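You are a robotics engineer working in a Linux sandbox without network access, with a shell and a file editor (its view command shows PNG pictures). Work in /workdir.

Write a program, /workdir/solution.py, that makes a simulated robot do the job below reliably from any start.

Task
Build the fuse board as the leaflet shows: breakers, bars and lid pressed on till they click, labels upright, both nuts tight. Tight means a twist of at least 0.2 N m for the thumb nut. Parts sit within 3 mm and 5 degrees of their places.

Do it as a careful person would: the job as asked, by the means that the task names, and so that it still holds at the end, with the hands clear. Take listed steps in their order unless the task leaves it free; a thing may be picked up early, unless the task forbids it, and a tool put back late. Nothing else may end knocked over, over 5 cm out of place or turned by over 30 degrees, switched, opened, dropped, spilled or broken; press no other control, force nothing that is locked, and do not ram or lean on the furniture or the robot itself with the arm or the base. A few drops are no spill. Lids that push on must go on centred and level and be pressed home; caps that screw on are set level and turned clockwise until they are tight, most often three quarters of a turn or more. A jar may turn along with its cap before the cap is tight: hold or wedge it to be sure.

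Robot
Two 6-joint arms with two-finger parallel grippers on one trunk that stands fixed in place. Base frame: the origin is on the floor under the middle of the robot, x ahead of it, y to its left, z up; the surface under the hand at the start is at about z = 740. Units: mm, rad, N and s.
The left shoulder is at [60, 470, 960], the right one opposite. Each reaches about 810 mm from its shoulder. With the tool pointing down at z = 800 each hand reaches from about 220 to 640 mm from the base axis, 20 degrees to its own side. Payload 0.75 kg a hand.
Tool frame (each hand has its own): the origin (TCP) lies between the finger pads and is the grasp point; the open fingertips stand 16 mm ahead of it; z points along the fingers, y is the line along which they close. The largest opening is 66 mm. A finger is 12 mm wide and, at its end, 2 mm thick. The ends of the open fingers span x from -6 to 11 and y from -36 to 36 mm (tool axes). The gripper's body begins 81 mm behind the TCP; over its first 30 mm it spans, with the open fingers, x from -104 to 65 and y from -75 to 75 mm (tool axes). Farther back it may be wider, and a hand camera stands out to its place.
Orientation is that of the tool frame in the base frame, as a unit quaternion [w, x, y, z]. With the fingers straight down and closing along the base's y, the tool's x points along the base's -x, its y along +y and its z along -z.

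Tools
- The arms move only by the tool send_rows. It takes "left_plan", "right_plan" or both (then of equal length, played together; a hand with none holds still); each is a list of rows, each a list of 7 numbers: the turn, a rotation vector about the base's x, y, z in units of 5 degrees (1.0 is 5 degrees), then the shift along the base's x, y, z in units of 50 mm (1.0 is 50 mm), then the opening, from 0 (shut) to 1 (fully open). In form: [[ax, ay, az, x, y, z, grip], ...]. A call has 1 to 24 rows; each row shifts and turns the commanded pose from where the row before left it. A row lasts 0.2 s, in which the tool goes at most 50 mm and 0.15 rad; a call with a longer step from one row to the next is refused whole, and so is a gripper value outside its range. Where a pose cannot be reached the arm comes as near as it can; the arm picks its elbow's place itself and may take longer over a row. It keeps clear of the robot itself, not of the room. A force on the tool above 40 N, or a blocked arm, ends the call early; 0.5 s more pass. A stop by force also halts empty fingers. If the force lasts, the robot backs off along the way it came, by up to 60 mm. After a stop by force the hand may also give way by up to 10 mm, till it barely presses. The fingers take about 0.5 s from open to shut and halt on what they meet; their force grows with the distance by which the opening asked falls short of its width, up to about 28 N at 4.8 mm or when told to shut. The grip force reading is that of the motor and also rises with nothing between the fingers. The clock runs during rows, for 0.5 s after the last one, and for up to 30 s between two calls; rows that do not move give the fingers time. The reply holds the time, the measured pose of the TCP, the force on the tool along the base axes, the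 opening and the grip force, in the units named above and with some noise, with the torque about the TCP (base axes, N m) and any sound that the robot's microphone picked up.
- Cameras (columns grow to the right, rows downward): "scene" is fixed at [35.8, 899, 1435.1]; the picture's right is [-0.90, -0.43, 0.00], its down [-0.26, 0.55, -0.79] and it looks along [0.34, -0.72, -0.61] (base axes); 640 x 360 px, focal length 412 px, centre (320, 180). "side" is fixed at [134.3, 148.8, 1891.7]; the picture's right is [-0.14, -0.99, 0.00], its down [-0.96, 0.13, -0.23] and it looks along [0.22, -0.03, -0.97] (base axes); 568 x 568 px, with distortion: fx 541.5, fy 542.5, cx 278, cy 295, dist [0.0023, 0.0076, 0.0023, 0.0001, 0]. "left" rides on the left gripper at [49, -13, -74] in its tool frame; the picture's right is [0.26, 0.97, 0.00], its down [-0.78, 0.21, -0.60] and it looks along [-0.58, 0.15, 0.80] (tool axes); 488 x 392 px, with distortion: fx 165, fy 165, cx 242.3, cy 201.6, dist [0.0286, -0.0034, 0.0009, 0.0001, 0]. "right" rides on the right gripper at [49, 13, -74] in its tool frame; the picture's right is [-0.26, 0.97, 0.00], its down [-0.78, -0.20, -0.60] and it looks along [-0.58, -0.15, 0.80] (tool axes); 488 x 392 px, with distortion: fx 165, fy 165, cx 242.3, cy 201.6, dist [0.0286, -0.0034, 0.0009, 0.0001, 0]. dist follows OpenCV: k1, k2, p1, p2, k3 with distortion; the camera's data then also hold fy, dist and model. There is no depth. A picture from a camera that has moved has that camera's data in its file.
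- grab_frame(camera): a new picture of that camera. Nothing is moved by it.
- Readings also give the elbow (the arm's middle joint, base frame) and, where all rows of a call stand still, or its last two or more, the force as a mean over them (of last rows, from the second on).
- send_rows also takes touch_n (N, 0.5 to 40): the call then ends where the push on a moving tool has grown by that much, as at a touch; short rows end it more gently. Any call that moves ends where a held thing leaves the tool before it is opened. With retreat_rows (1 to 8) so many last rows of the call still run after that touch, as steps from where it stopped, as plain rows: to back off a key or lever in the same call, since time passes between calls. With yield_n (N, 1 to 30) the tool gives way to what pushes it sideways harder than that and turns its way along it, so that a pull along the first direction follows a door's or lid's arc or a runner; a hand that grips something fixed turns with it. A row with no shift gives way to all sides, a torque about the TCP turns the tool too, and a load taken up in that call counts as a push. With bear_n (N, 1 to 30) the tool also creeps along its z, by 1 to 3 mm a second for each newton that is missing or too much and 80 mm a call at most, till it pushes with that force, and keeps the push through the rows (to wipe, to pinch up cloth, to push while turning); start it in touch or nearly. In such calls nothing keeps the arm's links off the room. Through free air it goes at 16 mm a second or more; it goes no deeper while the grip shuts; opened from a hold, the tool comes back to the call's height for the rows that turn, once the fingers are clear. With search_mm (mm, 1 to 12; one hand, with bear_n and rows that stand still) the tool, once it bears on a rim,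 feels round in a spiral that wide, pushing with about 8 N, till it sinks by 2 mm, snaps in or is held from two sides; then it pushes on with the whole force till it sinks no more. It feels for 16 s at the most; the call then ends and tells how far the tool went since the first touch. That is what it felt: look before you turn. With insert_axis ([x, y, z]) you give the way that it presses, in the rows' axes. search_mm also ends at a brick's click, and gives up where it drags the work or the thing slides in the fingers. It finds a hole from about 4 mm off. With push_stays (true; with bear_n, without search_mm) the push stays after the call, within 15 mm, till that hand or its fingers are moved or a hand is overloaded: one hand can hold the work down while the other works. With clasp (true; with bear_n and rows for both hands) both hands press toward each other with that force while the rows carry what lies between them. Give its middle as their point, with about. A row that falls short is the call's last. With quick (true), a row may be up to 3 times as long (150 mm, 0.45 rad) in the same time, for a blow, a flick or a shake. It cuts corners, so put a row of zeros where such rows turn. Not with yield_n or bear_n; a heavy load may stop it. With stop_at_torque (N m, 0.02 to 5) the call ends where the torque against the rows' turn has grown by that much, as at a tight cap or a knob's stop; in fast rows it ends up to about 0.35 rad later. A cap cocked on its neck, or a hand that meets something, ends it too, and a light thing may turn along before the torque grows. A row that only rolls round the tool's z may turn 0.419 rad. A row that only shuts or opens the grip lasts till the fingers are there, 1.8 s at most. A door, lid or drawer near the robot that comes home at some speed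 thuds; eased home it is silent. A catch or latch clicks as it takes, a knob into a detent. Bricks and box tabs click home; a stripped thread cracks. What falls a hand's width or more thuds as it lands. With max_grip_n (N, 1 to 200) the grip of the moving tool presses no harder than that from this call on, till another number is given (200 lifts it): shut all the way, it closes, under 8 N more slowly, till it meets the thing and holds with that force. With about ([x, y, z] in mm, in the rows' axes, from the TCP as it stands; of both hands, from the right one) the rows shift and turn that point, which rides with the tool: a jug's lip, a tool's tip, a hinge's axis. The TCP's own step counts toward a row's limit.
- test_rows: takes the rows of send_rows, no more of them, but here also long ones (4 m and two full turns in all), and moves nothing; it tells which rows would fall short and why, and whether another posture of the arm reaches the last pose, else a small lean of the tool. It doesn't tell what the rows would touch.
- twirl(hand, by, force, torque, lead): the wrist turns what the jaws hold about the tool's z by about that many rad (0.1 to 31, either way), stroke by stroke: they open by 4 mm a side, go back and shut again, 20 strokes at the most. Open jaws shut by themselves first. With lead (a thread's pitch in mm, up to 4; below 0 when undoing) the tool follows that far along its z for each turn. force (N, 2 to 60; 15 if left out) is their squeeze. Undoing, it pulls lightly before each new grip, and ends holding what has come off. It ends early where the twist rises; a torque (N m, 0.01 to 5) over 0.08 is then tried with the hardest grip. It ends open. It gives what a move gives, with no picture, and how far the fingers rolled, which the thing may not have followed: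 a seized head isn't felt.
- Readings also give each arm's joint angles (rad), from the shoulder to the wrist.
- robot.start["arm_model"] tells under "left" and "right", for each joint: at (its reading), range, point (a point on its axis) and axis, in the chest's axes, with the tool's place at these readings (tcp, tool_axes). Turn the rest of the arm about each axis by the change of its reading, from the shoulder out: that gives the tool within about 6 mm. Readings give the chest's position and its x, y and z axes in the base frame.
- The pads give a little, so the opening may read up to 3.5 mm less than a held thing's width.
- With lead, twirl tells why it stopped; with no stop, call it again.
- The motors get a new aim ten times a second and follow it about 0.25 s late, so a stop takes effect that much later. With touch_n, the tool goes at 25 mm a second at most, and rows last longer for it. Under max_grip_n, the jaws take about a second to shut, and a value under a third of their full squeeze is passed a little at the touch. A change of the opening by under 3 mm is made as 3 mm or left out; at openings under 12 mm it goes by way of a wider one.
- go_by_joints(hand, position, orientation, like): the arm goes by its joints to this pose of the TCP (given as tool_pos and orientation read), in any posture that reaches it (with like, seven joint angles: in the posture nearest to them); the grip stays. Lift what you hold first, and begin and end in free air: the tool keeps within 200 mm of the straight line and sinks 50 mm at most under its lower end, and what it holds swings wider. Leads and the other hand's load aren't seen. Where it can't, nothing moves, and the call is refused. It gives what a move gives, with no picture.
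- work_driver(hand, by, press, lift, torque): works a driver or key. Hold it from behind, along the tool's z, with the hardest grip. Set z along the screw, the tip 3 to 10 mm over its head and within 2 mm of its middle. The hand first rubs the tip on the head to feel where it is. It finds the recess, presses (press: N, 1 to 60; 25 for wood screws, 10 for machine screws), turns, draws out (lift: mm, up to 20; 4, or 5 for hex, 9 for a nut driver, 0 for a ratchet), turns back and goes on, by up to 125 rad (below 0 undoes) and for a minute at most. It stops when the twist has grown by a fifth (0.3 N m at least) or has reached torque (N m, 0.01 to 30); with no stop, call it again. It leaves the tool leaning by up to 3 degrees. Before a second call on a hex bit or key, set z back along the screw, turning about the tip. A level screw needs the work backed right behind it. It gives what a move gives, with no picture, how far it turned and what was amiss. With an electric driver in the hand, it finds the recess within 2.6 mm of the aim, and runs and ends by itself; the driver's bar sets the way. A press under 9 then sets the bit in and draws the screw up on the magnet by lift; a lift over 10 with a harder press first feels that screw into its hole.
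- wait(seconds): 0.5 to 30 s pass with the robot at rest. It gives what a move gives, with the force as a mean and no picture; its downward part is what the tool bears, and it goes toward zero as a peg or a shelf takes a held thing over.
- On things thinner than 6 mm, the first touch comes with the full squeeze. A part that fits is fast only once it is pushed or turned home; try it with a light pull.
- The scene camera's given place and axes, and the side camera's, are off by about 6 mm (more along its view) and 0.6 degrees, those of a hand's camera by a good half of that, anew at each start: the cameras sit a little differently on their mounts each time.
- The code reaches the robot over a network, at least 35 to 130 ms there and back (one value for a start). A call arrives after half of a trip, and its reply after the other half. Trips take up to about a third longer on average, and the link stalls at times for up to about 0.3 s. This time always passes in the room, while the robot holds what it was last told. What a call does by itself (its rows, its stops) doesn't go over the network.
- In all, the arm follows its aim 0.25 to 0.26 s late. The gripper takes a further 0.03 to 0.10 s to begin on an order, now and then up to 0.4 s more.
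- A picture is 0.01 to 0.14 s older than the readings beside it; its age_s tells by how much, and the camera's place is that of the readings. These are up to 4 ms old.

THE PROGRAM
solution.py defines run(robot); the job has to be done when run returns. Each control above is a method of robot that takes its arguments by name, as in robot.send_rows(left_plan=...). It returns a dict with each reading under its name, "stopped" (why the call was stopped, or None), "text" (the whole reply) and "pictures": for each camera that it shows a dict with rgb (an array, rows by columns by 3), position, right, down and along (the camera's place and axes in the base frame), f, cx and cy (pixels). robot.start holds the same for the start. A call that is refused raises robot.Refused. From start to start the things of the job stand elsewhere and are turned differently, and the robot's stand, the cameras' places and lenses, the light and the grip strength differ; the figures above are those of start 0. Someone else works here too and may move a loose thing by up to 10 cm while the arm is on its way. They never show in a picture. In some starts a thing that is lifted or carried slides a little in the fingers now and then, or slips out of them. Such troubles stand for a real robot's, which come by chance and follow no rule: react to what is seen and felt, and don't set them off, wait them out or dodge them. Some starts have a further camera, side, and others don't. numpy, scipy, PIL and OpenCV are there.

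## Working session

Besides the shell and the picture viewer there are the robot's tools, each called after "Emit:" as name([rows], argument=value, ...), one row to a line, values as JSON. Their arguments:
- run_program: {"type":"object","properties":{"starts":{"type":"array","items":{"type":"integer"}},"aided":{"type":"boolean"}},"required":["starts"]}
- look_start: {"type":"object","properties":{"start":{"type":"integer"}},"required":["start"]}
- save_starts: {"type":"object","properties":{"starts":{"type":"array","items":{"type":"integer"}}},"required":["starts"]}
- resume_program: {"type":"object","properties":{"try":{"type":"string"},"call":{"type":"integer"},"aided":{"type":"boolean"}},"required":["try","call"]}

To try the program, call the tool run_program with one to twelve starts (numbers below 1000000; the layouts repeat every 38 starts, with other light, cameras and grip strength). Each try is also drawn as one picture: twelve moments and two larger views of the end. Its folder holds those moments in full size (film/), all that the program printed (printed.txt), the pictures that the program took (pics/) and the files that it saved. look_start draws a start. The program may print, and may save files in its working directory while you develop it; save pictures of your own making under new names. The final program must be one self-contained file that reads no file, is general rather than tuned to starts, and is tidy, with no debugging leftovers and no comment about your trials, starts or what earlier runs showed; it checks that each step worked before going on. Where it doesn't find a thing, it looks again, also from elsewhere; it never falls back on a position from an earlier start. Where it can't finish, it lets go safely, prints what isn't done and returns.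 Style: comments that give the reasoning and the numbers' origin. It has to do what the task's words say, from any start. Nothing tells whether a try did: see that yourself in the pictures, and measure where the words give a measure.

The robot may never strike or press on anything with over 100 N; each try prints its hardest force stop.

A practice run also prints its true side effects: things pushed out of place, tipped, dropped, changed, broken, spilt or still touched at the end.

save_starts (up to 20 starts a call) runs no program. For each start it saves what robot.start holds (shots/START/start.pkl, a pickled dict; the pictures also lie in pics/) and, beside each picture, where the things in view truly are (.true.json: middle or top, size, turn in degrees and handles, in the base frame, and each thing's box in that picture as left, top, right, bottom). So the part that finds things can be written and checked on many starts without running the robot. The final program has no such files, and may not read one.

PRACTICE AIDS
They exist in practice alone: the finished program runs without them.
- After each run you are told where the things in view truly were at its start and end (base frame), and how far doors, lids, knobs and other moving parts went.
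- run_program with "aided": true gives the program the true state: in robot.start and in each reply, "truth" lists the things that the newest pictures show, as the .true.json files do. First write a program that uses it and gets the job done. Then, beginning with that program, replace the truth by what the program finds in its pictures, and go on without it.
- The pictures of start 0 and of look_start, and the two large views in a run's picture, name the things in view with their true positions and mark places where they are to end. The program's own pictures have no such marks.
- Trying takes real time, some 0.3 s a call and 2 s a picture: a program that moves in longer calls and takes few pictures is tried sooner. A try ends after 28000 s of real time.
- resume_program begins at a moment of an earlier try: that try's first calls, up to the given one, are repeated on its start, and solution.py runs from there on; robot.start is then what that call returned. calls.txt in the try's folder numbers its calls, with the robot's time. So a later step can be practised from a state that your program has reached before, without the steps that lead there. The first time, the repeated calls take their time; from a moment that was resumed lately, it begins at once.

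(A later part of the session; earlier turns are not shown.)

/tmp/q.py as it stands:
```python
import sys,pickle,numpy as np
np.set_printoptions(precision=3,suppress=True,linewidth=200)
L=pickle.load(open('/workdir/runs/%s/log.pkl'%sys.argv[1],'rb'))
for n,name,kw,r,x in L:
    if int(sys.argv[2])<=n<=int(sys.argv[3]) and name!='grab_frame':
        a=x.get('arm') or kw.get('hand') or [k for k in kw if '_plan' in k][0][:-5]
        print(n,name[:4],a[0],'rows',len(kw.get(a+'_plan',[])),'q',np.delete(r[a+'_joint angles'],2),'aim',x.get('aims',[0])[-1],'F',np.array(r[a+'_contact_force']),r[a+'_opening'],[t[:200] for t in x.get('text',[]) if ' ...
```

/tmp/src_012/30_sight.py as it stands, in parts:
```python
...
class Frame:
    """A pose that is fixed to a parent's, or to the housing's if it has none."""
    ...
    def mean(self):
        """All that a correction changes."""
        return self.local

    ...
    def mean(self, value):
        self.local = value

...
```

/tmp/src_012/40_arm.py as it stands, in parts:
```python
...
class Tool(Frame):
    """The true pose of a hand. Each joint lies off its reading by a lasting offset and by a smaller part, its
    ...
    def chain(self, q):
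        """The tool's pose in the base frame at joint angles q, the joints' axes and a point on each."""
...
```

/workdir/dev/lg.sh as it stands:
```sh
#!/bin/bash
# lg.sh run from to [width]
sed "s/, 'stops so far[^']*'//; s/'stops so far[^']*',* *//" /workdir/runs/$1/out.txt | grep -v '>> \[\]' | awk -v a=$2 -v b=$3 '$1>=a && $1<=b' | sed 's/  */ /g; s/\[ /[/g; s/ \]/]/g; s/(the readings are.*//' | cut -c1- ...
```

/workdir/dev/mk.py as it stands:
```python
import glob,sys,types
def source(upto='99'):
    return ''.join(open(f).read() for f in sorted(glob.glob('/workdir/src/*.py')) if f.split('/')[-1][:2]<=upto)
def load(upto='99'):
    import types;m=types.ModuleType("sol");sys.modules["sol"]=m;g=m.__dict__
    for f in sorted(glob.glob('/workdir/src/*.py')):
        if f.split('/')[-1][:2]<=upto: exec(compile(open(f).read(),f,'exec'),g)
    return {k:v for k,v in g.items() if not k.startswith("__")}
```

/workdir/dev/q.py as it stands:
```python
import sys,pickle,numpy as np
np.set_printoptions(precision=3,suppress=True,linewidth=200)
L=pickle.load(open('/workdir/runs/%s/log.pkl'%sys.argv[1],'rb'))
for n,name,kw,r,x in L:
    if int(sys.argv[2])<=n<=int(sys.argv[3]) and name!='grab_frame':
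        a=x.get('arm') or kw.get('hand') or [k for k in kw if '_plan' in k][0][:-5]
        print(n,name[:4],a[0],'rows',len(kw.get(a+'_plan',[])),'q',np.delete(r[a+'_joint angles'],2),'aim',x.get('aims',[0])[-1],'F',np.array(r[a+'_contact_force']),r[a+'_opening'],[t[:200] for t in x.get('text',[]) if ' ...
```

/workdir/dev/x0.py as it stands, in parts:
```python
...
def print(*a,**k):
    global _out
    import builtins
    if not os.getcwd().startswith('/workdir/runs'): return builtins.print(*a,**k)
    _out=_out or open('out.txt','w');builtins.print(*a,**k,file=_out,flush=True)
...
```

```bash
cd /workdir; dev/lg.sh 013_start19 505 575 200; ./py dev/q.py 013_start19 520 570
```

```text
 505 line err [-1. 0.9 -2.9] part [0.9 -2. 20.4][0.5 0.3 0.1]
 506 line err [-0.3 0.2 -2.5] part [-0.2 -0.2 14.9][0.4 0.4 -0.2]
 507 look l fixed 0.77 hand [0.2 -0.2 -0.3] green 137/189 moved [0.2 -0.1 -0.2][0. -0.1 -0.1] part [0.1 -0.3 14.8][0.4 0.2 -0.3]
 507 hold [-0. 0. -0.2][-0. 0. 0.1] 
 508 line err [-0.6 -0.2 -1.6] part [-0.4 -0.5 10.8][0.3 0.2 -0.2]
 509 line err [0.5 -1.4 1.8] part [0.7 -1.7 3.9][-0. 0.2 -0.1]
 510 line err [-0.6 -0.9 -3.6] part [-0.4 0. 13.8][0.1 0.4 -0.3]
 511 look l fixed 0.77 hand [0.2 -0.1 -0.1] green 130/187 moved [0.1 -0.2 0.1][-0.1 0.1 -0.1] part [0.2 -0.2 13.9][0. 0.4 -0.3]
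 511 hold [0.1 0. -0.2][-0.1 0. 0.1] 
 512 line err [-0.5 1.6 -3.6] part [-0.2 2.5 8.8][0. 0.7 -0.1]
 513 line err [-0. 0.8 -0.1] part [-0.1 1.7 10.3][0.1 0.4 -0.3]
 514 line err [0.2 -2.4 1.5] part [0.9 -1.8 3.5][-0.3 -0.2 -0.5]
 515 line err [0.3 -0.4 -2.7] part [-0.8 1.7 14.7][-0.2 0. -0.6]
 516 look l fixed 0.78 hand [-0.3 0.1 0.2] green 94/119 moved [-0.1 0.6 0.1][1. -0.4 -0.1] part [-1.1 2.4 14.8][0.9 -0.4 -0.7]
 516 hold [-0.1 -0. 0.][0.2 -1. 0.3] 
 517 line err [0.2 -0.4 -0.6] part [-0.5 1.6 11.8][0.1 -0.3 0.]
 518 line err [1.5 -0.1 4.5] part [0.5 1.4 6.5][-0.4 -0.3 0.2]
 519 press 12 F [9.5, -4.6, 10.3] z 75.1 part [0.5 1.4 4.6][-0.5 -0.4 0.4]
 520 press 20 F [18.4, -9.0, 16.7] z 73.4 part [0.5 1.9 3.][-0.7 -0.3 0.4]
 521 >> ['heard: snap']
 521 press 27 F [6.0, -3.9, 19.7] z 70.4 part [-0. 3.2 0.][-0.4 -0.4 0.3]
 524 line err [1.2 0.2 1.1] 
 524 inserted True
 524 == green t 991 wall 1453 wait 1261 pics 98
 524 pick green right cost 23 at [-62.3 -274.6 38.3] tilt 0 w 44 pad [0. 0. 58.5] lean 8 > 8 to [-154.3 -139.9 0.] False
 527 look r fixed 0.58 hand [-2.1 -1.5 -0.9] green 229/256 moved [-0. -0.1 -0.][0. -0. -0.1] 
 528 line err [1.6 2.5 -0.3] 
 529 line err [-0.9 0.7 -2.1] 
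 530 line err [-0.2 0.7 -3.4] 
 531 holds 44.3 33.3
 531 put
 533 look r fixed 0.65 hand [1.4 0.8 0.6] green 198/243 moved [1.7 0.8 0.1][0.5 -0.1 -0.3] 
 533 hold [-0.2 0.2 0.5][0. 0.3 0.3] 
 534 line err [0.3 1.3 1.1] 
 537 line err [-0. -0.5 -3.3] 
 537 pick green left cost 15 at [-153.2 -136.4 37.9] tilt 0 w 44 pad [0. 0. 58.5] lean 37 > 37 to [-0.8 -61.7 5.9] True
 540 look l fixed 0.70 hand [-0.1 -0.4 0.3] green 223/252 moved [0.1 -0.1 0.1][0.4 -0.4 0.4] 
 541 line err [1.2 -1.7 2.3] 
 542 line err [0.1 -1.3 2.6] 
 543 line err [-0.3 -0.6 -0.8] 
 544 holds 44.3 33.0
 546 look l fixed 0.80 hand [-0. 1.1 -0.5] green 137/180 moved [0.1 1. -0.6][0.6 -0.3 0.4] part [1.3 -1.3 75.6][1.2 0.6 0.3]
 546 hold [0.1 0. 0.3][0.4 -0.6 0.1] 
 547 line err [0.5 0.6 -0.5] part [2.5 -2.4 42.8][0. -0.1 -0.1]
 548 look l fixed 0.76 hand [-0. -0.4 -0.1] green 149/179 moved [0.1 -0.5 0.][-0.2 -0.2 -0.4] part [2.6 -2.9 42.9][-0.2 -0.3 -0.4]
 548 hold [0.1 -0. -0.1][-0. 0.1 0.3] 
 549 line err [2. -0.9 5.2] part [3.9 -3.9 43.5][-0.3 -0.5 -0.4]
 550 line err [0.6 -1.3 1.6] part [2.8 -4.4 37.9][-0.3 -0.4 -0.]
 551 line err [-0.3 0.4 -2.7] part [1.3 -2.5 20.6][-0.3 -0.2 -0.1]
 552 line err [1.4 0.5 -4.8] part [1.2 0.7 12.6][-0.3 0. -0.]
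 553 look l fixed 0.76 hand [0.3 -0.4 0.5] green 146/168 moved [0.2 -0.1 0.2][0.4 0.1 0.] part [1.4 0.6 12.9][0.1 0.2 0.]
 553 hold [-0.3 0. 0.2][-0.2 -0.4 -0.3] 
 554 line err [1.3 0.5 0.5] part [1.5 0.4 12.9][0.1 -0. -0.]
 555 line err [0.7 -0.2 2.4] part [0.7 -0.3 12.8][0.1 -0. -0.]
 556 line err [0.4 -1.1 -0.2] part [0.5 -1.3 1.9][-0.2 -0.3 -0.2]
 557 press 12 F [-6.4, 0.1, 13.1] z 69.1 part [-0.5 -0.3 0.7][0.1 -0.6 -0.5]
 558 >> ['heard: snap']
 558 press 20 F [4.5, -6.1, 18.5] z 68.7 part [-0.3 0.1 0.3][0.3 -0.6 -0.5]
 561 line err [0.9 0.2 -0.6] 
 561 inserted True
 561 == blank t 1050 wall 1527 wait 1330 pics 104
 561 pick blank right cost 22 at [-152.7 -420.1 5.8] tilt 99 w 46 pad [0. -3. 58.5] lean 39 > 60 to [-0.9 -79.7 5.9] True
 564 look r fixed 0.58 hand [-2.9 1.6 0.5] blank 174/228 moved [0.9 -1.9 -0.][-0.1 -0. 0.6] 
 565 line err [2.2 -1. -0.2] 
 566 line err [1.9 -1.1 0.7] 
 567 line err [0.4 -1.5 -0.4] 
 568 holds 45.2 32.8
 571 look r fixed 0.77 hand [3.5 -1.6 -0.6] blank 81/119 moved [3.9 -1.8 -0.9][-0.8 0.4 -1.] part [6.4 -8.1 74.4][-0.5 0.7 -1.]
 571 hold [-0.1 0.5 0.4][-0.3 -0.8 0.8] 
 572 line err [-0.7 1.1 -1.4] part [1.6 -1.5 42.1][0.8 -0.6 -0.]
 573 look r fixed 0.75 hand [0.1 0.2 0.2] blank 72/120 moved [0.1 0. 0.2][-0.1 0.4 0.4] part [1.8 -1.5 42.3][0.7 -0.2 0.3]
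 573 hold [-0. 0.2 -0.1][0.5 -0.2 0.1] 
 574 line err [-1.5 1.2 -3.4] part [0.5 -1.3 35.1][0.8 0.1 0.1]
 575 line err [-2. 1.1 -2.1] part [0.1 -1.4 34.4][0.8 -0.2 0.3]
520 send l rows 4 q [0.469 1.037 0.82  0.78  1.019 1.792] aim [0.475 1.065 0.835 0.75  1.034 1.801] F [18.4 -9.  16.7] 44.3 []
521 send l rows 4 q [0.469 1.04  0.822 0.775 1.019 1.789] aim [0.475 1.082 0.843 0.742 1.035 1.798] F [ 6.  -3.9 19.7] 44.3 ['heard: snap']
522 send l rows 2 q [0.473 1.04  0.813 0.764 1.028 1.799] aim [0.471 1.005 0.817 0.778 1.017 1.791] F [-16.    6.8  -2.9] 44.3 []
523 send l rows 2 q [0.471 1.042 0.813 0.768 1.025 1.798] aim [0.471 1.005 0.817 0.778 1.017 1.791] F [-1.6  0.5  0.1] 51.1 []
524 send l rows 5 q [0.471 0.984 0.785 0.74  1.084 1.861] aim [0.472 0.931 0.773 0.74  1.09  1.864] F [-3.3  1.3 -5.6] 51.1 []
525 send l rows 17 q [ 0.075 -0.393  2.046  0.063  1.454  0.106] aim [ 0.07  -0.422  2.055  0.061  1.456  0.097] F [10.  -2.6  1.6] 65.9 []
526 send r rows 15 q [0.511 0.71  1.178 0.192 1.196 2.03 ] aim [0.515 0.708 1.15  0.184 1.214 2.035] F [-13.   -7.3  -0.1] 65.9 []
528 send r rows 3 q [0.511 0.735 1.168 0.19  1.176 2.033] aim [0.515 0.73  1.146 0.179 1.195 2.038] F [-9.2 -6.   1.4] 60.0 []
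529 send r rows 5 q [0.511 0.771 1.21  0.194 1.105 2.011] aim [0.516 0.768 1.192 0.179 1.126 2.018] F [1.  0.2 4.3] 60.0 []
530 send r rows 3 q [0.511 0.777 1.203 0.19  1.108 2.014] aim [0.517 0.771 1.177 0.177 1.132 2.026] F [-5.6 -4.2  3. ] 60.0 []
531 send r rows 2 q [0.511 0.777 1.203 0.192 1.105 2.018] aim [0.517 0.771 1.177 0.177 1.132 2.026] F [1.2 0.4 4.6] 44.3 []
532 send r rows 12 q [0.817 0.789 1.101 0.157 1.145 2.443] aim [0.821 0.787 1.079 0.151 1.172 2.443] F [2.4 2.  3.8] 44.3 []
534 send r rows 5 q [0.82  0.819 1.126 0.152 1.094 2.435] aim [0.823 0.824 1.102 0.145 1.121 2.438] F [ 7.   6.5 10.6] 44.3 []
535 send r rows 2 q [0.819 0.813 1.136 0.157 1.075 2.428] aim [0.82  0.79  1.116 0.152 1.096 2.432] F [9.8 9.9 4.1] 44.3 []
536 send r rows 2 q [0.819 0.813 1.138 0.157 1.072 2.433] aim [0.82  0.79  1.116 0.152 1.096 2.432] F [ 4.1  4.5 -0.4] 54.1 []
537 send r rows 5 q [0.819 0.754 1.122 0.155 1.136 2.447] aim [0.823 0.711 1.081 0.149 1.171 2.446] F [ 0.9 -0.2 -6.3] 54.1 []
538 send r rows 16 q [ 0.044 -0.394  2.073  0.059  1.494  0.059] aim [ 0.045 -0.433  2.08   0.053  1.488  0.052] F [9.4 2.7 1.8] 65.9 []
539 send l rows 16 q [0.768 0.761 1.227 0.757 0.803 1.89 ] aim [0.773 0.745 1.229 0.768 0.789 1.888] F [-9.3 10.5  2.5] 65.9 []
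541 send l rows 3 q [0.773 0.764 1.25  0.764 0.764 1.874] aim [0.779 0.752 1.256 0.765 0.758 1.879] F [ 3.9 -2.9  3.1] 60.0 []
542 send l rows 6 q [0.775 0.817 1.26  0.801 0.721 1.824] aim [0.777 0.807 1.268 0.807 0.713 1.819] F [ 3.8 -2.3  4.3] 60.0 []
543 send l rows 3 q [0.775 0.822 1.26  0.805 0.721 1.817] aim [0.773 0.809 1.27  0.808 0.712 1.815] F [-0.2  0.3  4.4] 60.0 []
544 send l rows 2 q [0.775 0.822 1.26  0.805 0.719 1.819] aim [0.773 0.809 1.27  0.808 0.712 1.815] F [-2.3  1.6  4.8] 44.3 []
545 send l rows 11 q [0.508 1.082 0.473 0.644 1.267 2.042] aim [0.508 1.057 0.474 0.649 1.253 2.041] F [-17.2   9.2  -2.4] 44.3 []
547 send l rows 6 q [0.504 1.082 0.588 0.686 1.159 1.951] aim [0.505 1.068 0.592 0.692 1.149 1.951] F [ 1.4 -0.9  3.9] 44.3 []
549 send l rows 4 q [0.504 1.086 0.581 0.688 1.157 1.95 ] aim [0.508 1.034 0.609 0.696 1.136 1.94 ] F [11.9 -5.9 -0.8] 44.3 []
550 send l rows 4 q [0.506 1.087 0.597 0.689 1.141 1.95 ] aim [0.51  1.027 0.609 0.696 1.133 1.943] F [16.9 -8.4 -2.6] 44.3 []
551 send l rows 7 q [0.504 1.091 0.646 0.705 1.101 1.915] aim [0.505 1.074 0.649 0.708 1.095 1.913] F [ 1.7 -1.3  3.1] 44.3 []
552 send l rows 3 q [0.501 1.093 0.672 0.714 1.084 1.894] aim [0.5   1.023 0.687 0.72  1.077 1.891] F [ 25.3 -13.3  -4.8] 44.3 []
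554 send l rows 3 q [0.501 1.091 0.674 0.714 1.082 1.892] aim [0.506 1.028 0.689 0.721 1.072 1.889] F [ 22.4 -10.8  -4.8] 44.3 []
555 send l rows 3 q [0.501 1.091 0.675 0.716 1.08  1.892] aim [0.508 1.027 0.699 0.724 1.062 1.882] F [ 7.5 -3.2 -4.4] 44.3 []
556 send l rows 5 q [0.503 1.101 0.695 0.73  1.054 1.864] aim [0.508 1.085 0.702 0.73  1.047 1.869] F [15.3 -6.4  7.8] 44.3 []
557 send l rows 4 q [0.504 1.098 0.702 0.724 1.051 1.857] aim [0.503 1.104 0.727 0.721 1.051 1.857] F [-6.4  0.1 13.1] 44.3 []
558 send l rows 4 q [0.504 1.1   0.7   0.721 1.051 1.859] aim [0.503 1.121 0.738 0.712 1.055 1.855] F [ 4.5 -6.1 18.5] 44.3 ['heard: snap']
559 send l rows 2 q [0.504 1.101 0.693 0.721 1.056 1.862] aim [0.505 1.061 0.703 0.725 1.045 1.86 ] F [14.1 -5.2  4.1] 44.3 []
560 send l rows 2 q [0.503 1.094 0.707 0.726 1.042 1.859] aim [0.505 1.061 0.703 0.725 1.045 1.86 ] F [17.7 -8.8  2.3] 51.1 []
561 send l rows 5 q [0.503 1.045 0.672 0.698 1.108 1.925] aim [0.506 0.988 0.66  0.698 1.114 1.924] F [ 1.4 -1.2 -5.2] 51.1 []
562 send l rows 16 q [ 0.077 -0.396  2.053  0.065  1.45   0.099] aim [ 0.071 -0.424  2.061  0.063  1.453  0.096] F [ 8.7 -2.   2.1] 65.9 []
563 send r rows 19 q [ 0.007  0.578  1.801  0.756  1.161 -2.201] aim [-0.002  0.575  1.809  0.775  1.16  -2.221] F [2.1 1.  4.1] 65.9 []
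565 send r rows 4 q [-0.007  0.613  1.782  0.756  1.15  -2.225] aim [-0.014  0.606  1.779  0.778  1.154 -2.246] F [-8.5  0.2  3.9] 61.9 []
566 send r rows 6 q [-0.009  0.681  1.791  0.778  1.091 -2.279] aim [-0.015  0.674  1.8    0.8    1.098 -2.302] F [ 2.  -0.2  3.7] 61.9 []
567 send r rows 3 q [-0.01   0.684  1.791  0.78   1.096 -2.285] aim [-0.017  0.677  1.803  0.803  1.107 -2.305] F [ 1.6 -0.1  3. ] 61.9 []
568 send r rows 2 q [-0.012  0.688  1.792  0.784  1.103 -2.285] aim [-0.017  0.677  1.803  0.803  1.107 -2.305] F [-0.5 -0.3  3.9] 45.2 []
569 send r rows 24 q [0.304 0.75  1.148 0.951 1.077 0.169] aim 0 F [-14.   -4.8   1.1] 45.2 []
570 send r rows 17 q [0.524 1.042 0.764 1.147 0.876 1.691] aim [0.53  1.033 0.728 1.117 0.888 1.728] F [-16.   -9.4   3.9] 45.2 []
```

```bash
cd /workdir; cat > /tmp/d1.py <<'E'
import sys,pickle;sys.path[:0]=['/workdir/dev']
import mk;globals().update(mk.load())
np.set_printoptions(precision=1,suppress=True,linewidth=200)
L=pickle.load(open('/workdir/runs/%s/log.pkl'%sys.argv[1],'rb'))
arm=sys.argv[2]
class A: pass
a=A();a.tool=Tool(1 if arm=='right' else -1,Frame(np.eye(4)))
for n,name,kw,r,x in L:
    if name=='go_by_joints' and kw['hand']==arm: print(n,'SYNC')
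    if x.get('arm')==arm and x.get('by') in('travel',) and 'aims' in x:
        q=x['q'];aim=x['aims'][-1];res=aim-q-Arm.sag(a,q)-FRICTION*x['way']
        g=gap(a.tool.chain(aim-res)[0],a.tool.chain(aim)[0])
        print(n,'res',res*1e3,'cart',g[:3],g[3:]/DEG,'bias',x['bias']*1e3, [t[:60] for t in x['text'] if 'reach' in t or 'short' in t or 'near' in t])
E
./py /tmp/d1.py 013_start19 right | cut -c1-200 | head -90
```

```text
2 SYNC
4 res [-0.9  2.2  6.2 -1.3 -3.7 -5.1] cart [-0.3 -0.9 -3.1] [-0.1  0.2  0.2] bias [0. 0. 0. 0. 0. 0.] []
6 res [ 0.3  7.3 -3.8 -0.7  5.7 -1.9] cart [-0.1 -0.  -1.7] [-0.2  0.5  0.2] bias [-0.1  0.2  0.6 -0.1 -0.4 -0.5] []
8 res [  4.5  12.1 -16.5   0.5   7.9   6.9] cart [-0.6  2.8 -1.5] [-0.2  0.2 -0.1] bias [-0.1  0.8  0.2 -0.2  0.2 -0.6] []
10 res [ 5.8 -0.1  6.2 -1.4 -0.2  4.4] cart [-2.7  1.9 -2. ] [-0.2  0.3  0.1] bias [ 0.4  1.4 -0.5 -0.1  0.8 -0. ] []
12 res [-6.1 14.5 -1.   0.7  2.2 -7.5] cart [ 1.1 -1.2 -3.1] [-0.   0.9  0.1] bias [ 0.9  1.2  0.2 -0.2  0.7  0.4] []
125 res [-1.6  6.6 -1.9  1.9  0.2  0.9] cart [-0.1 -0.6 -2.4] [-0.1  0.2 -0.2] bias [ 0.3  1.8  0.  -0.1  0.8 -0.2] []
132 res [-0.7  9.2 -9.9 -5.6  4.8 -0.2] cart [ 1.3  0.2 -2.1] [-0.2  0.1  0.3] bias [ 0.   3.4 -0.6 -0.1  0.6  0. ] []
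138 res [ 1.3 16.2 -3.3 -1.4 -3.2 -2.3] cart [ 2.6  0.1 -2.8] [-0.1  0.5  0.2] bias [-0.1  4.4 -1.3 -0.2  0.8 -0.6] []
246 res [ -2.3  -0.2   5.6   8.3  -6.2 -12.1] cart [-0.3  0.2 -1.6] [0.4 0.1 0.5] bias [ 0.1  4.9 -1.5 -0.3  0.4 -0.8] []
251 res [ 0.4 -0.8 -4.7  5.7 -2.1 -9.2] cart [0.9 2.4 1.6] [ 0.5 -0.2  0.4] bias [-0.5  4.6 -1.4  1.5  0.2 -2.5] []
258 res [ -2.8  18.  -17.6  -0.2  17.5 -12.1] cart [ 0.8 -1.3 -3.4] [-0.9  0.8  0.2] bias [-0.4  4.  -1.3  2.  -0.6 -3.6] []
264 res [  0.4   0.9 -11.1 -13.4   0.4  13.9] cart [1.2 1.1 1.4] [-0.2 -0.1  0.2] bias [-0.8  5.6 -2.8  1.8  1.2 -5.3] []
270 res [11.1  7.8 -4.9 -8.5  3.4  3.1] cart [ 0.8  0.9 -0.4] [-0.5  0.4  0.5] bias [-0.6  5.3 -3.9  0.5  1.  -4. ] []
294 res [  1.2  15.5 -26.   -4.   23.7  -0.3] cart [ 0.1  0.2 -1.3] [-0.6  0.5  0.4] bias [-0.   5.5 -4.  -0.1  1.2 -3.4] []
300 res [ -2.7   7.6 -18.3  -2.7  19.9  -6.9] cart [ 1.7 -0.6  0.9] [-0.4  0.2  0.5] bias [ 0.2  7.  -5.5 -0.8  3.5 -2.6] []
306 res [ 3.2  5.6  4.7 -1.4 -6.  -3.9] cart [ 0.5  0.5 -2.7] [-0.1  0.2  0.4] bias [-0.1  7.2 -6.6 -0.6  4.6 -3.6] []
331 res [ -2.9  17.  -31.7  10.3  21.7 -18. ] cart [ 1.5  0.4 -1. ] [-0.1  0.6  0.5] bias [ 0.2  7.  -5.9 -0.7  4.  -3.6] []
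338 res [ -0.1  12.3 -21.   -4.6  15.4  -0.4] cart [ 1.2  1.5 -0.9] [-0.3  0.1  0.5] bias [-0.3  6.9 -6.2  0.9  4.2 -5.3] []
344 res [14.6  9.6 -3.9 -6.5 -6.2  9.5] cart [ 2.6  2.1 -1.1] [-0.4 -0.   0.3] bias [-0.3  7.6 -7.3 -0.3  5.4 -4.1] []
371 res [ -1.8   0.4   5.2   5.   -9.5 -12.6] cart [ 0.2  0.2 -1.8] [ 0.4 -0.   0.6] bias [ 0.3  7.8 -6.9 -0.9  4.7 -3.4] []
376 res [ -5.    2.4  -5.    8.7   2.9 -12.7] cart [ 1.2 -0.3  0. ] [0.2 0.4 0.3] bias [ 0.2  5.8 -4.9 -0.1  2.8 -4.2] []
383 res [ 8.5  5.6  1.7 -5.9 -8.5  6.3] cart [ 1.6  0.8 -1.9] [-0.3 -0.1  0.1] bias [-0.3  4.8 -4.8  0.5  2.7 -5.3] []
411 res [ -0.5  -0.6  -7.5   7.   -4.1 -12. ] cart [1.2 2.1 3.1] [ 0.4 -0.3  0.6] bias [ 0.3  4.8 -4.2 -0.1  2.1 -4.6] []
418 res [  2.5   6.1 -10.8 -10.2   9.4   8.7] cart [-0.5  0.7 -1.1] [-0.5  0.1  0.3] bias [ 0.1  4.7 -5.2  1.7  2.  -6.1] []
424 res [10.4  7.3 -2.7 -4.7 -1.9  5.6] cart [ 1.4  1.5 -0.9] [-0.3  0.2  0.3] bias [ 0.4  4.6 -6.1  0.5  3.2 -4.7] []
477 res [ -1.2 -11.2  18.8   9.1 -11.8 -14.1] cart [-2.1  0.1  0.4] [0.6 0.1 0.6] bias [ 1.   4.8 -5.7 -0.   2.6 -4.1] []
483 res [ -6.5   0.6 -10.1  18.6   8.7 -15.6] cart [0.7 0.8 2.3] [0.5 0.8 0.1] bias [ 0.8  3.3 -3.6  0.8  0.7 -5.7] []
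490 res [ 6.6  3.9 -6.  -8.6 -1.7 -8.1] cart [ 1.9 -0.1  0.8] [-0.5 -0.3  0.9] bias [ 0.2  2.9 -4.6  2.   1.5 -6.8] []
526 res [  1.2   9.  -18.3 -13.   22.7  -0. ] cart [ 0.4 -1.4 -0.1] [-0.9  0.3  0.5] bias [ 0.8  2.9 -4.7  1.4  1.2 -6.9] []
532 res [  0.6   8.8 -23.7  -7.6  29.2   0.4] cart [ 0.4 -0.5  1.5] [-0.8  0.3  0.4] bias [ 0.8  4.7 -6.8 -1.   3.5 -4.3] []
538 res [ 4.6 -2.9  3.3 -5.1 -8.5 -4.6] cart [ 0.7  0.  -0.4] [-0.3 -0.5  0.5] bias [ 0.8  5.5 -7.9 -1.6  4.6 -4.1] []
563 res [ -4.8  10.2  -2.6  11.3   1.8 -14.2] cart [ 0.8 -0.2 -2.3] [ 0.7 -0.  -0.1] bias [ 1.2  4.9 -7.2 -1.9  4.  -4.1] []
570 res [  3.5   3.5 -37.1 -33.8  16.3  34.5] cart [0.1 2.5 7.6] [-0.5 -0.4  0.5] bias [-0.1  6.  -5.4 -0.4  4.2 -6.3] []
635 res [  1.5 -38.3  67.8  -4.  -50.5  -4.5] cart [0.1 0.8 4. ] [ 0.6 -1.1  0.5] bias [  1.7   1.3 -15.4 -14.9   6.6   9.2] []
637 res [ 5.2 -4.1 -0.4 -8.   0.8 -1.6] cart [-0.4 -0.4  1. ] [-0.5 -0.2  0.4] bias [  1.6   0.7 -14.7 -14.1   6.    8.5] []
778 res [  8.8 -25.5  28.   -3.3 -22.6   4.9] cart [-3.4  1.7  4.2] [ 0.4 -1.1  0.3] bias [  2.    0.2 -13.9 -13.4   5.4   7.8] []
785 res [ 11.6 -17.   14.1 -25.7  -5.7  19.3] cart [-2.6 -0.6  3.3] [-1.  -0.9  0.3] bias [  2.9  -1.6 -10.3 -11.2   2.2   5.9] []
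792 res [  7.5 -16.2  10.1 -19.5  -5.8  14.9] cart [-1.8 -0.7  3. ] [-1.1 -0.6  0.2] bias [  4.1  -3.9  -6.8 -12.6   0.5   8.2] []
798 res [  8.1 -13.9   7.1 -27.3   8.2  24.9] cart [-3.8 -1.7  3.2] [-1.2 -0.2  0.2] bias [  4.5  -5.5  -5.1 -13.8  -1.3   8.7] []
804 res [  7.9 -13.8  -3.9  -6.4   9.2   6.4] cart [-2.1  0.4  4.3] [-0.3 -0.5  0.1] bias [  4.9  -6.6  -3.9 -14.7  -0.    9.7] []
826 res [ -2.    3.2 -27.7  23.8  50.4 -27.4] cart [-2.1 -0.3  3.1] [-0.3  1.6  0.4] bias [  5.1  -7.2  -3.9 -14.    0.6   9.3] []
829 res [  3.7 -36.9  69.3 -12.8 -48.8   9.7] cart [-4.3 -0.7  2.5] [-0.  -1.   0.1] bias [  4.5  -6.5  -4.4 -13.2   1.2   8.6] []
837 res [  2.5  -3.7 -10.3 -18.4  36.3  14.9] cart [-3.7 -0.4  2.4] [-0.8  1.2  0.3] bias [  4.2  -8.2  -1.3 -13.4  -1.8   9. ] []
839 res [  8.5 -28.6  36.3 -17.3 -24.6  10.4] cart [-3.   1.   6.1] [-0.2 -1.3  0.2] bias [  4.   -7.7  -1.8 -13.7  -1.2   9.5] []
841 res [ -5.4 -11.3   5.3  27.5  12.3 -21. ] cart [-3.6 -0.2  3.2] [0.8 1.2 0.7] bias [  4.4  -8.2  -1.2 -14.   -1.8   9.5] []
843 res [ -5.3 -14.3  10.9  60.2  -2.4 -60.8] cart [-3.5 -2.8 -0.1] [-0.   1.7  0.2] bias [  3.8  -8.5  -0.6 -13.2  -1.2   8.8] []
851 res [  3.3 -34.2  57.8 -10.  -39.4   8. ] cart [-3.6 -0.8  4.2] [ 0.  -1.  -0.1] bias [  3.3 -10.4   1.  -10.1  -0.8   5.8] []
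859 res [ -3.6 -12.6   5.4  22.1  25.6 -24.5] cart [-4.1 -2.1  3.2] [-0.1  1.3  0.3] bias [  3.1 -11.7   3.8  -9.2  -3.7   5.2] []
862 res [  3.5 -32.6  40.6 -18.6 -32.4   7.3] cart [-1.1 -1.6  7.4] [-0.2 -1.7  0.1] bias [  2.4 -11.7   3.9  -8.5  -3.1   4.6] []
864 res [ -5.8 -11.3   4.3  26.1  15.6 -20.2] cart [-3.8 -0.9  3.5] [0.7 1.2 0.5] bias [  2.5 -12.2   4.4  -9.   -3.6   4.8] []
866 res [  8.7 -12.6  -3.   -5.9   2.8   7.3] cart [-1.   0.8  3.7] [-0.3 -0.7  0.1] bias [  1.9 -12.    4.4  -8.3  -3.    4.1] []
```

```bash
cd /workdir; cat > /tmp/d2.py <<'E'
import sys,pickle,glob,collections,numpy as np
for run in ('013_start19','013_start3','013_start1','013_start0'):
    L=pickle.load(open('/workdir/runs/%s/log.pkl'%run,'rb'))
    t=0;S=collections.defaultdict(list)
    for n,name,kw,r,x in L:
        if 't' in r:
            rows=len(kw.get('left_plan',kw.get('right_plan',[])))
            S[name,x.get('by','')].append((r['t']-t,rows));t=r['t']
        else: S[name,''].append((0,0))
    print(run,t)
    for k,v in S.items(): v=np.array(v);print('  ',k,len(v),'t %.0f'%v[:,0].sum(),'mean %.2f rows %.1f'%tuple(v.mean(0)))
L=pickle.load(open('/workdir/runs/013_start19/log.pkl','rb'))
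for n,name,kw,r,x in L:
    if n in(568,569,570): print(n,r['t'],x['text'])
E
./py /tmp/d2.py; ./py /tmp/d1.py 013_start3 left | cut -c1-100 | awk 'NR%3==0' | head -60
```

```text
013_start19 1835.4
   ('go_by_joints', '') 7 t 8 mean 1.19 rows 0.0
   ('send_rows', 'travel') 134 t 474 mean 3.54 rows 11.3
   ('grab_frame', '') 182 t 0 mean 0.00 rows 0.0
   ('send_rows', 'line') 378 t 655 mean 1.73 rows 4.6
   ('send_rows', '') 267 t 677 mean 2.54 rows 8.3
   ('send_rows', 'twist') 5 t 12 mean 2.40 rows 9.0
   ('send_rows', 'screw') 4 t 9 mean 2.20 rows 8.0
013_start3 1739.7
   ('go_by_joints', '') 5 t 6 mean 1.26 rows 0.0
   ('send_rows', 'travel') 140 t 519 mean 3.70 rows 12.0
   ('grab_frame', '') 178 t 0 mean 0.00 rows 0.0
   ('send_rows', 'line') 309 t 538 mean 1.74 rows 4.9
   ('send_rows', '') 233 t 643 mean 2.76 rows 9.3
   ('send_rows', 'twist') 9 t 21 mean 2.37 rows 9.0
   ('send_rows', 'screw') 6 t 13 mean 2.18 rows 8.0
013_start1 1662.8
   ('go_by_joints', '') 5 t 6 mean 1.22 rows 0.0
   ('send_rows', 'travel') 130 t 467 mean 3.59 rows 11.2
   ('grab_frame', '') 160 t 0 mean 0.00 rows 0.0
   ('send_rows', 'line') 316 t 544 mean 1.72 rows 4.4
   ('send_rows', '') 261 t 611 mean 2.34 rows 7.7
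   ('send_rows', 'twist') 10 t 22 mean 2.18 rows 8.0
   ('send_rows', 'screw') 7 t 14 mean 1.94 rows 7.0
013_start0 1971.9
   ('go_by_joints', '') 5 t 7 mean 1.32 rows 0.0
   ('send_rows', 'travel') 176 t 993 mean 5.64 rows 12.7
   ('grab_frame', '') 165 t 0 mean 0.00 rows 0.0
   ('send_rows', 'line') 88 t 274 mean 3.11 rows 4.9
   ('send_rows', '') 128 t 699 mean 5.46 rows 14.8
568 1071.0 ["right joints allow a turn about the tool's z of: [5.236, -0.698]", 'stops so far: 4, the hardest at 40 N']
569 1076.4 ["right joints allow a turn about the tool's z of: [2.793, -3.142]", 'stops so far: 4, the hardest at 40 N']
570 1080.4 ["right joints allow a turn about the tool's z of: [1.222, -4.712]", 'stops so far: 4, the hardest at 40 N']
13 res [ 2.5  6.5  4.6  0.7 -6.2  0.6] cart [-0.8 -1.2 -4.8] [ 0.1  0.3 -0.1] bias [ 0.1  0.6 -0.5  
19 res [-0.5  0.9  2.6  2.2 -6.  -0.4] cart [ 0.5 -0.3 -1.3] [-0.1 -0.1  0. ] bias [ 0.6  2.4 -0.8  
40 res [ -1.6  14.  -15.9  -2.    6.5  -6.2] cart [ 1.6  0.  -3.3] [ 0.3  0.1 -0.3] bias [ 0.6  4.6 
70 res [ 0.8 -0.1  1.3 -3.9  0.  -4.8] cart [ 0.1  0.4 -0.3] [ 0.2 -0.1 -0.3] bias [ 0.1  4.3 -3.2  
97 res [ 3.  -0.5  5.9  3.3 -3.3 -2.4] cart [-2.3  0.1 -1. ] [-0.   0.2 -0.2] bias [-0.1  1.6 -3.1  
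111 res [ 0.9  3.7  1.5 -0.5 -2.4 -5.8] cart [-0.5  0.2 -1.8] [ 0.1  0.4 -0.4] bias [ 0.5  2.1 -1.6 
119 res [ 4.7  7.4 -8.5  3.1  8.  -1.2] cart [-1.1 -2.  -0.9] [ 0.3  0.3 -0. ] bias [ 0.1  2.9 -1.8 
156 res [ 3.3  3.3 -5.4  3.9  1.8 -0.2] cart [-1.1 -2.1 -0.1] [-0.2  0.1 -0.1] bias [ 1.3  4.  -2.2 
171 res [ 2.9  7.5 -6.  -3.8 10.1 -0.2] cart [-0.5 -0.1 -1.1] [ 0.5  0.4 -0.3] bias [ 1.4  5.2 -3.7 
178 res [ -0.1  12.9 -16.3   3.    7.3 -10.9] cart [ 1.3 -2.4 -1.6] [ 0.3  0.4 -0.2] bias [ 1.5  5.3
185 res [ 4.9  1.5 -9.6 -2.6  5.2 -0.2] cart [-0.1 -2.4  2. ] [-0.  -0.2 -0.3] bias [ 2.1  6.9 -5.8 
191 res [ 2.   9.9 -6.1  2.5  5.  -5.7] cart [-0.  -1.4 -1.7] [ 0.2  0.5 -0.4] bias [ 3.   6.8 -6.5 
210 res [ -1.    7.  -22.6  -1.2  23.   -1.1] cart [ 1.2 -0.8  2.4] [ 0.4  0.2 -0.1] bias [ 3.4  6.5
238 SYNC
269 res [ 0.6  3.  -0.9  0.1  0.5  3.2] cart [-0.4 -0.  -1.5] [0.1 0.1 0.1] bias [ 0.7  3.4 -6.3 -0.
308 res [-1.3  5.1 -1.6 -1.1  0.2 -5.3] cart [ 0.8  0.5 -2.4] [ 0.3  0.  -0.2] bias [ 0.9  1.1 -2.3 
348 res [-0.4 -1.6 11.7 -2.2 -8.4  5.7] cart [-0.4  1.5 -2.6] [0.  0.1 0.2] bias [ 0.4 -0.3  0.6  0.
423 res [-0.3 -6.1 16.8  0.9 -4.5 -4.3] cart [-1.6  1.4 -1.8] [ 0.2  0.2 -0.2] bias [-0.5 -2.4  5.  
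441 res [  1.8 -13.2  12.6  -3.4  -4.1  -4. ] cart [-0.9  0.1  3.8] [ 0.  -0.4 -0.2] bias [-0.6 -3.3
492 res [-0.8 -4.9  7.5  4.6 -1.2 -1.6] cart [-1.4  0.5  0.4] [-0.2  0.2  0. ] bias [-0.4 -3.6  6.  
517 res [-3.1  9.3 -4.1 -0.3  3.  -7.9] cart [ 1.   0.7 -0.9] [ 0.   0.5 -0.3] bias [-1.  -2.6  4.5 
550 res [-8.1  2.   1.   2.7  1.9 -9.6] cart [-0.4  1.4 -0.8] [-0.1  0.3 -0.1] bias [-1.3 -0.4  1.6 
597 res [ 2.5  8.4 -8.3  1.6  6.6  0.5] cart [-1.2 -0.9 -1.8] [ 0.3  0.2 -0. ] bias [-1.7 -1.9  2.3 
603 res [-0.   0.2  0.2 -2.4  4.3 -5.3] cart [-0.1  1.  -0.3] [ 0.3  0.  -0.4] bias [-1.4 -0.8  1.6 
612 res [-0.  -6.4  6.9  0.2 -0.9 -6.9] cart [-1.1  0.8  1.2] [ 0.   0.  -0.4] bias [-1.  -1.2  1.5 
619 res [ 1.8  5.5 -8.9 -2.1  8.9  2.3] cart [-0.5 -0.4 -0.4] [ 0.3  0.2 -0. ] bias [-0.9 -0.9  1.7 
629 res [-0.6 -0.8  2.3  2.4 -0.3 -6.1] cart [-0.4  0.1 -0.1] [-0.1  0.  -0.3] bias [-1.   0.9  0.8 
689 res [ 2.  -2.6  5.2 -2.8 -0.5  0.7] cart [-1.2 -0.  -0.2] [ 0.2  0.  -0.1] bias [ 0.  -1.   2.3 
722 res [-1.3 -4.1 -8.3  2.7  4.5 -4.4] cart [ 1.7 -0.7  4.6] [-0.3 -0.4 -0.2] bias [ 1.5 -2.3  3.8 
756 res [-0.8  6.2 -8.8  5.   8.4 -7. ] cart [ 0.   0.3 -1.7] [ 0.3  0.3 -0.1] bias [ 1.6 -1.3  2.4 
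765 res [ -8.2  12.5  -9.2   2.5   5.9 -10. ] cart [ 1.9  1.2 -0.2] [-0.1  0.6 -0.1] bias [ 1.  -0.7
```

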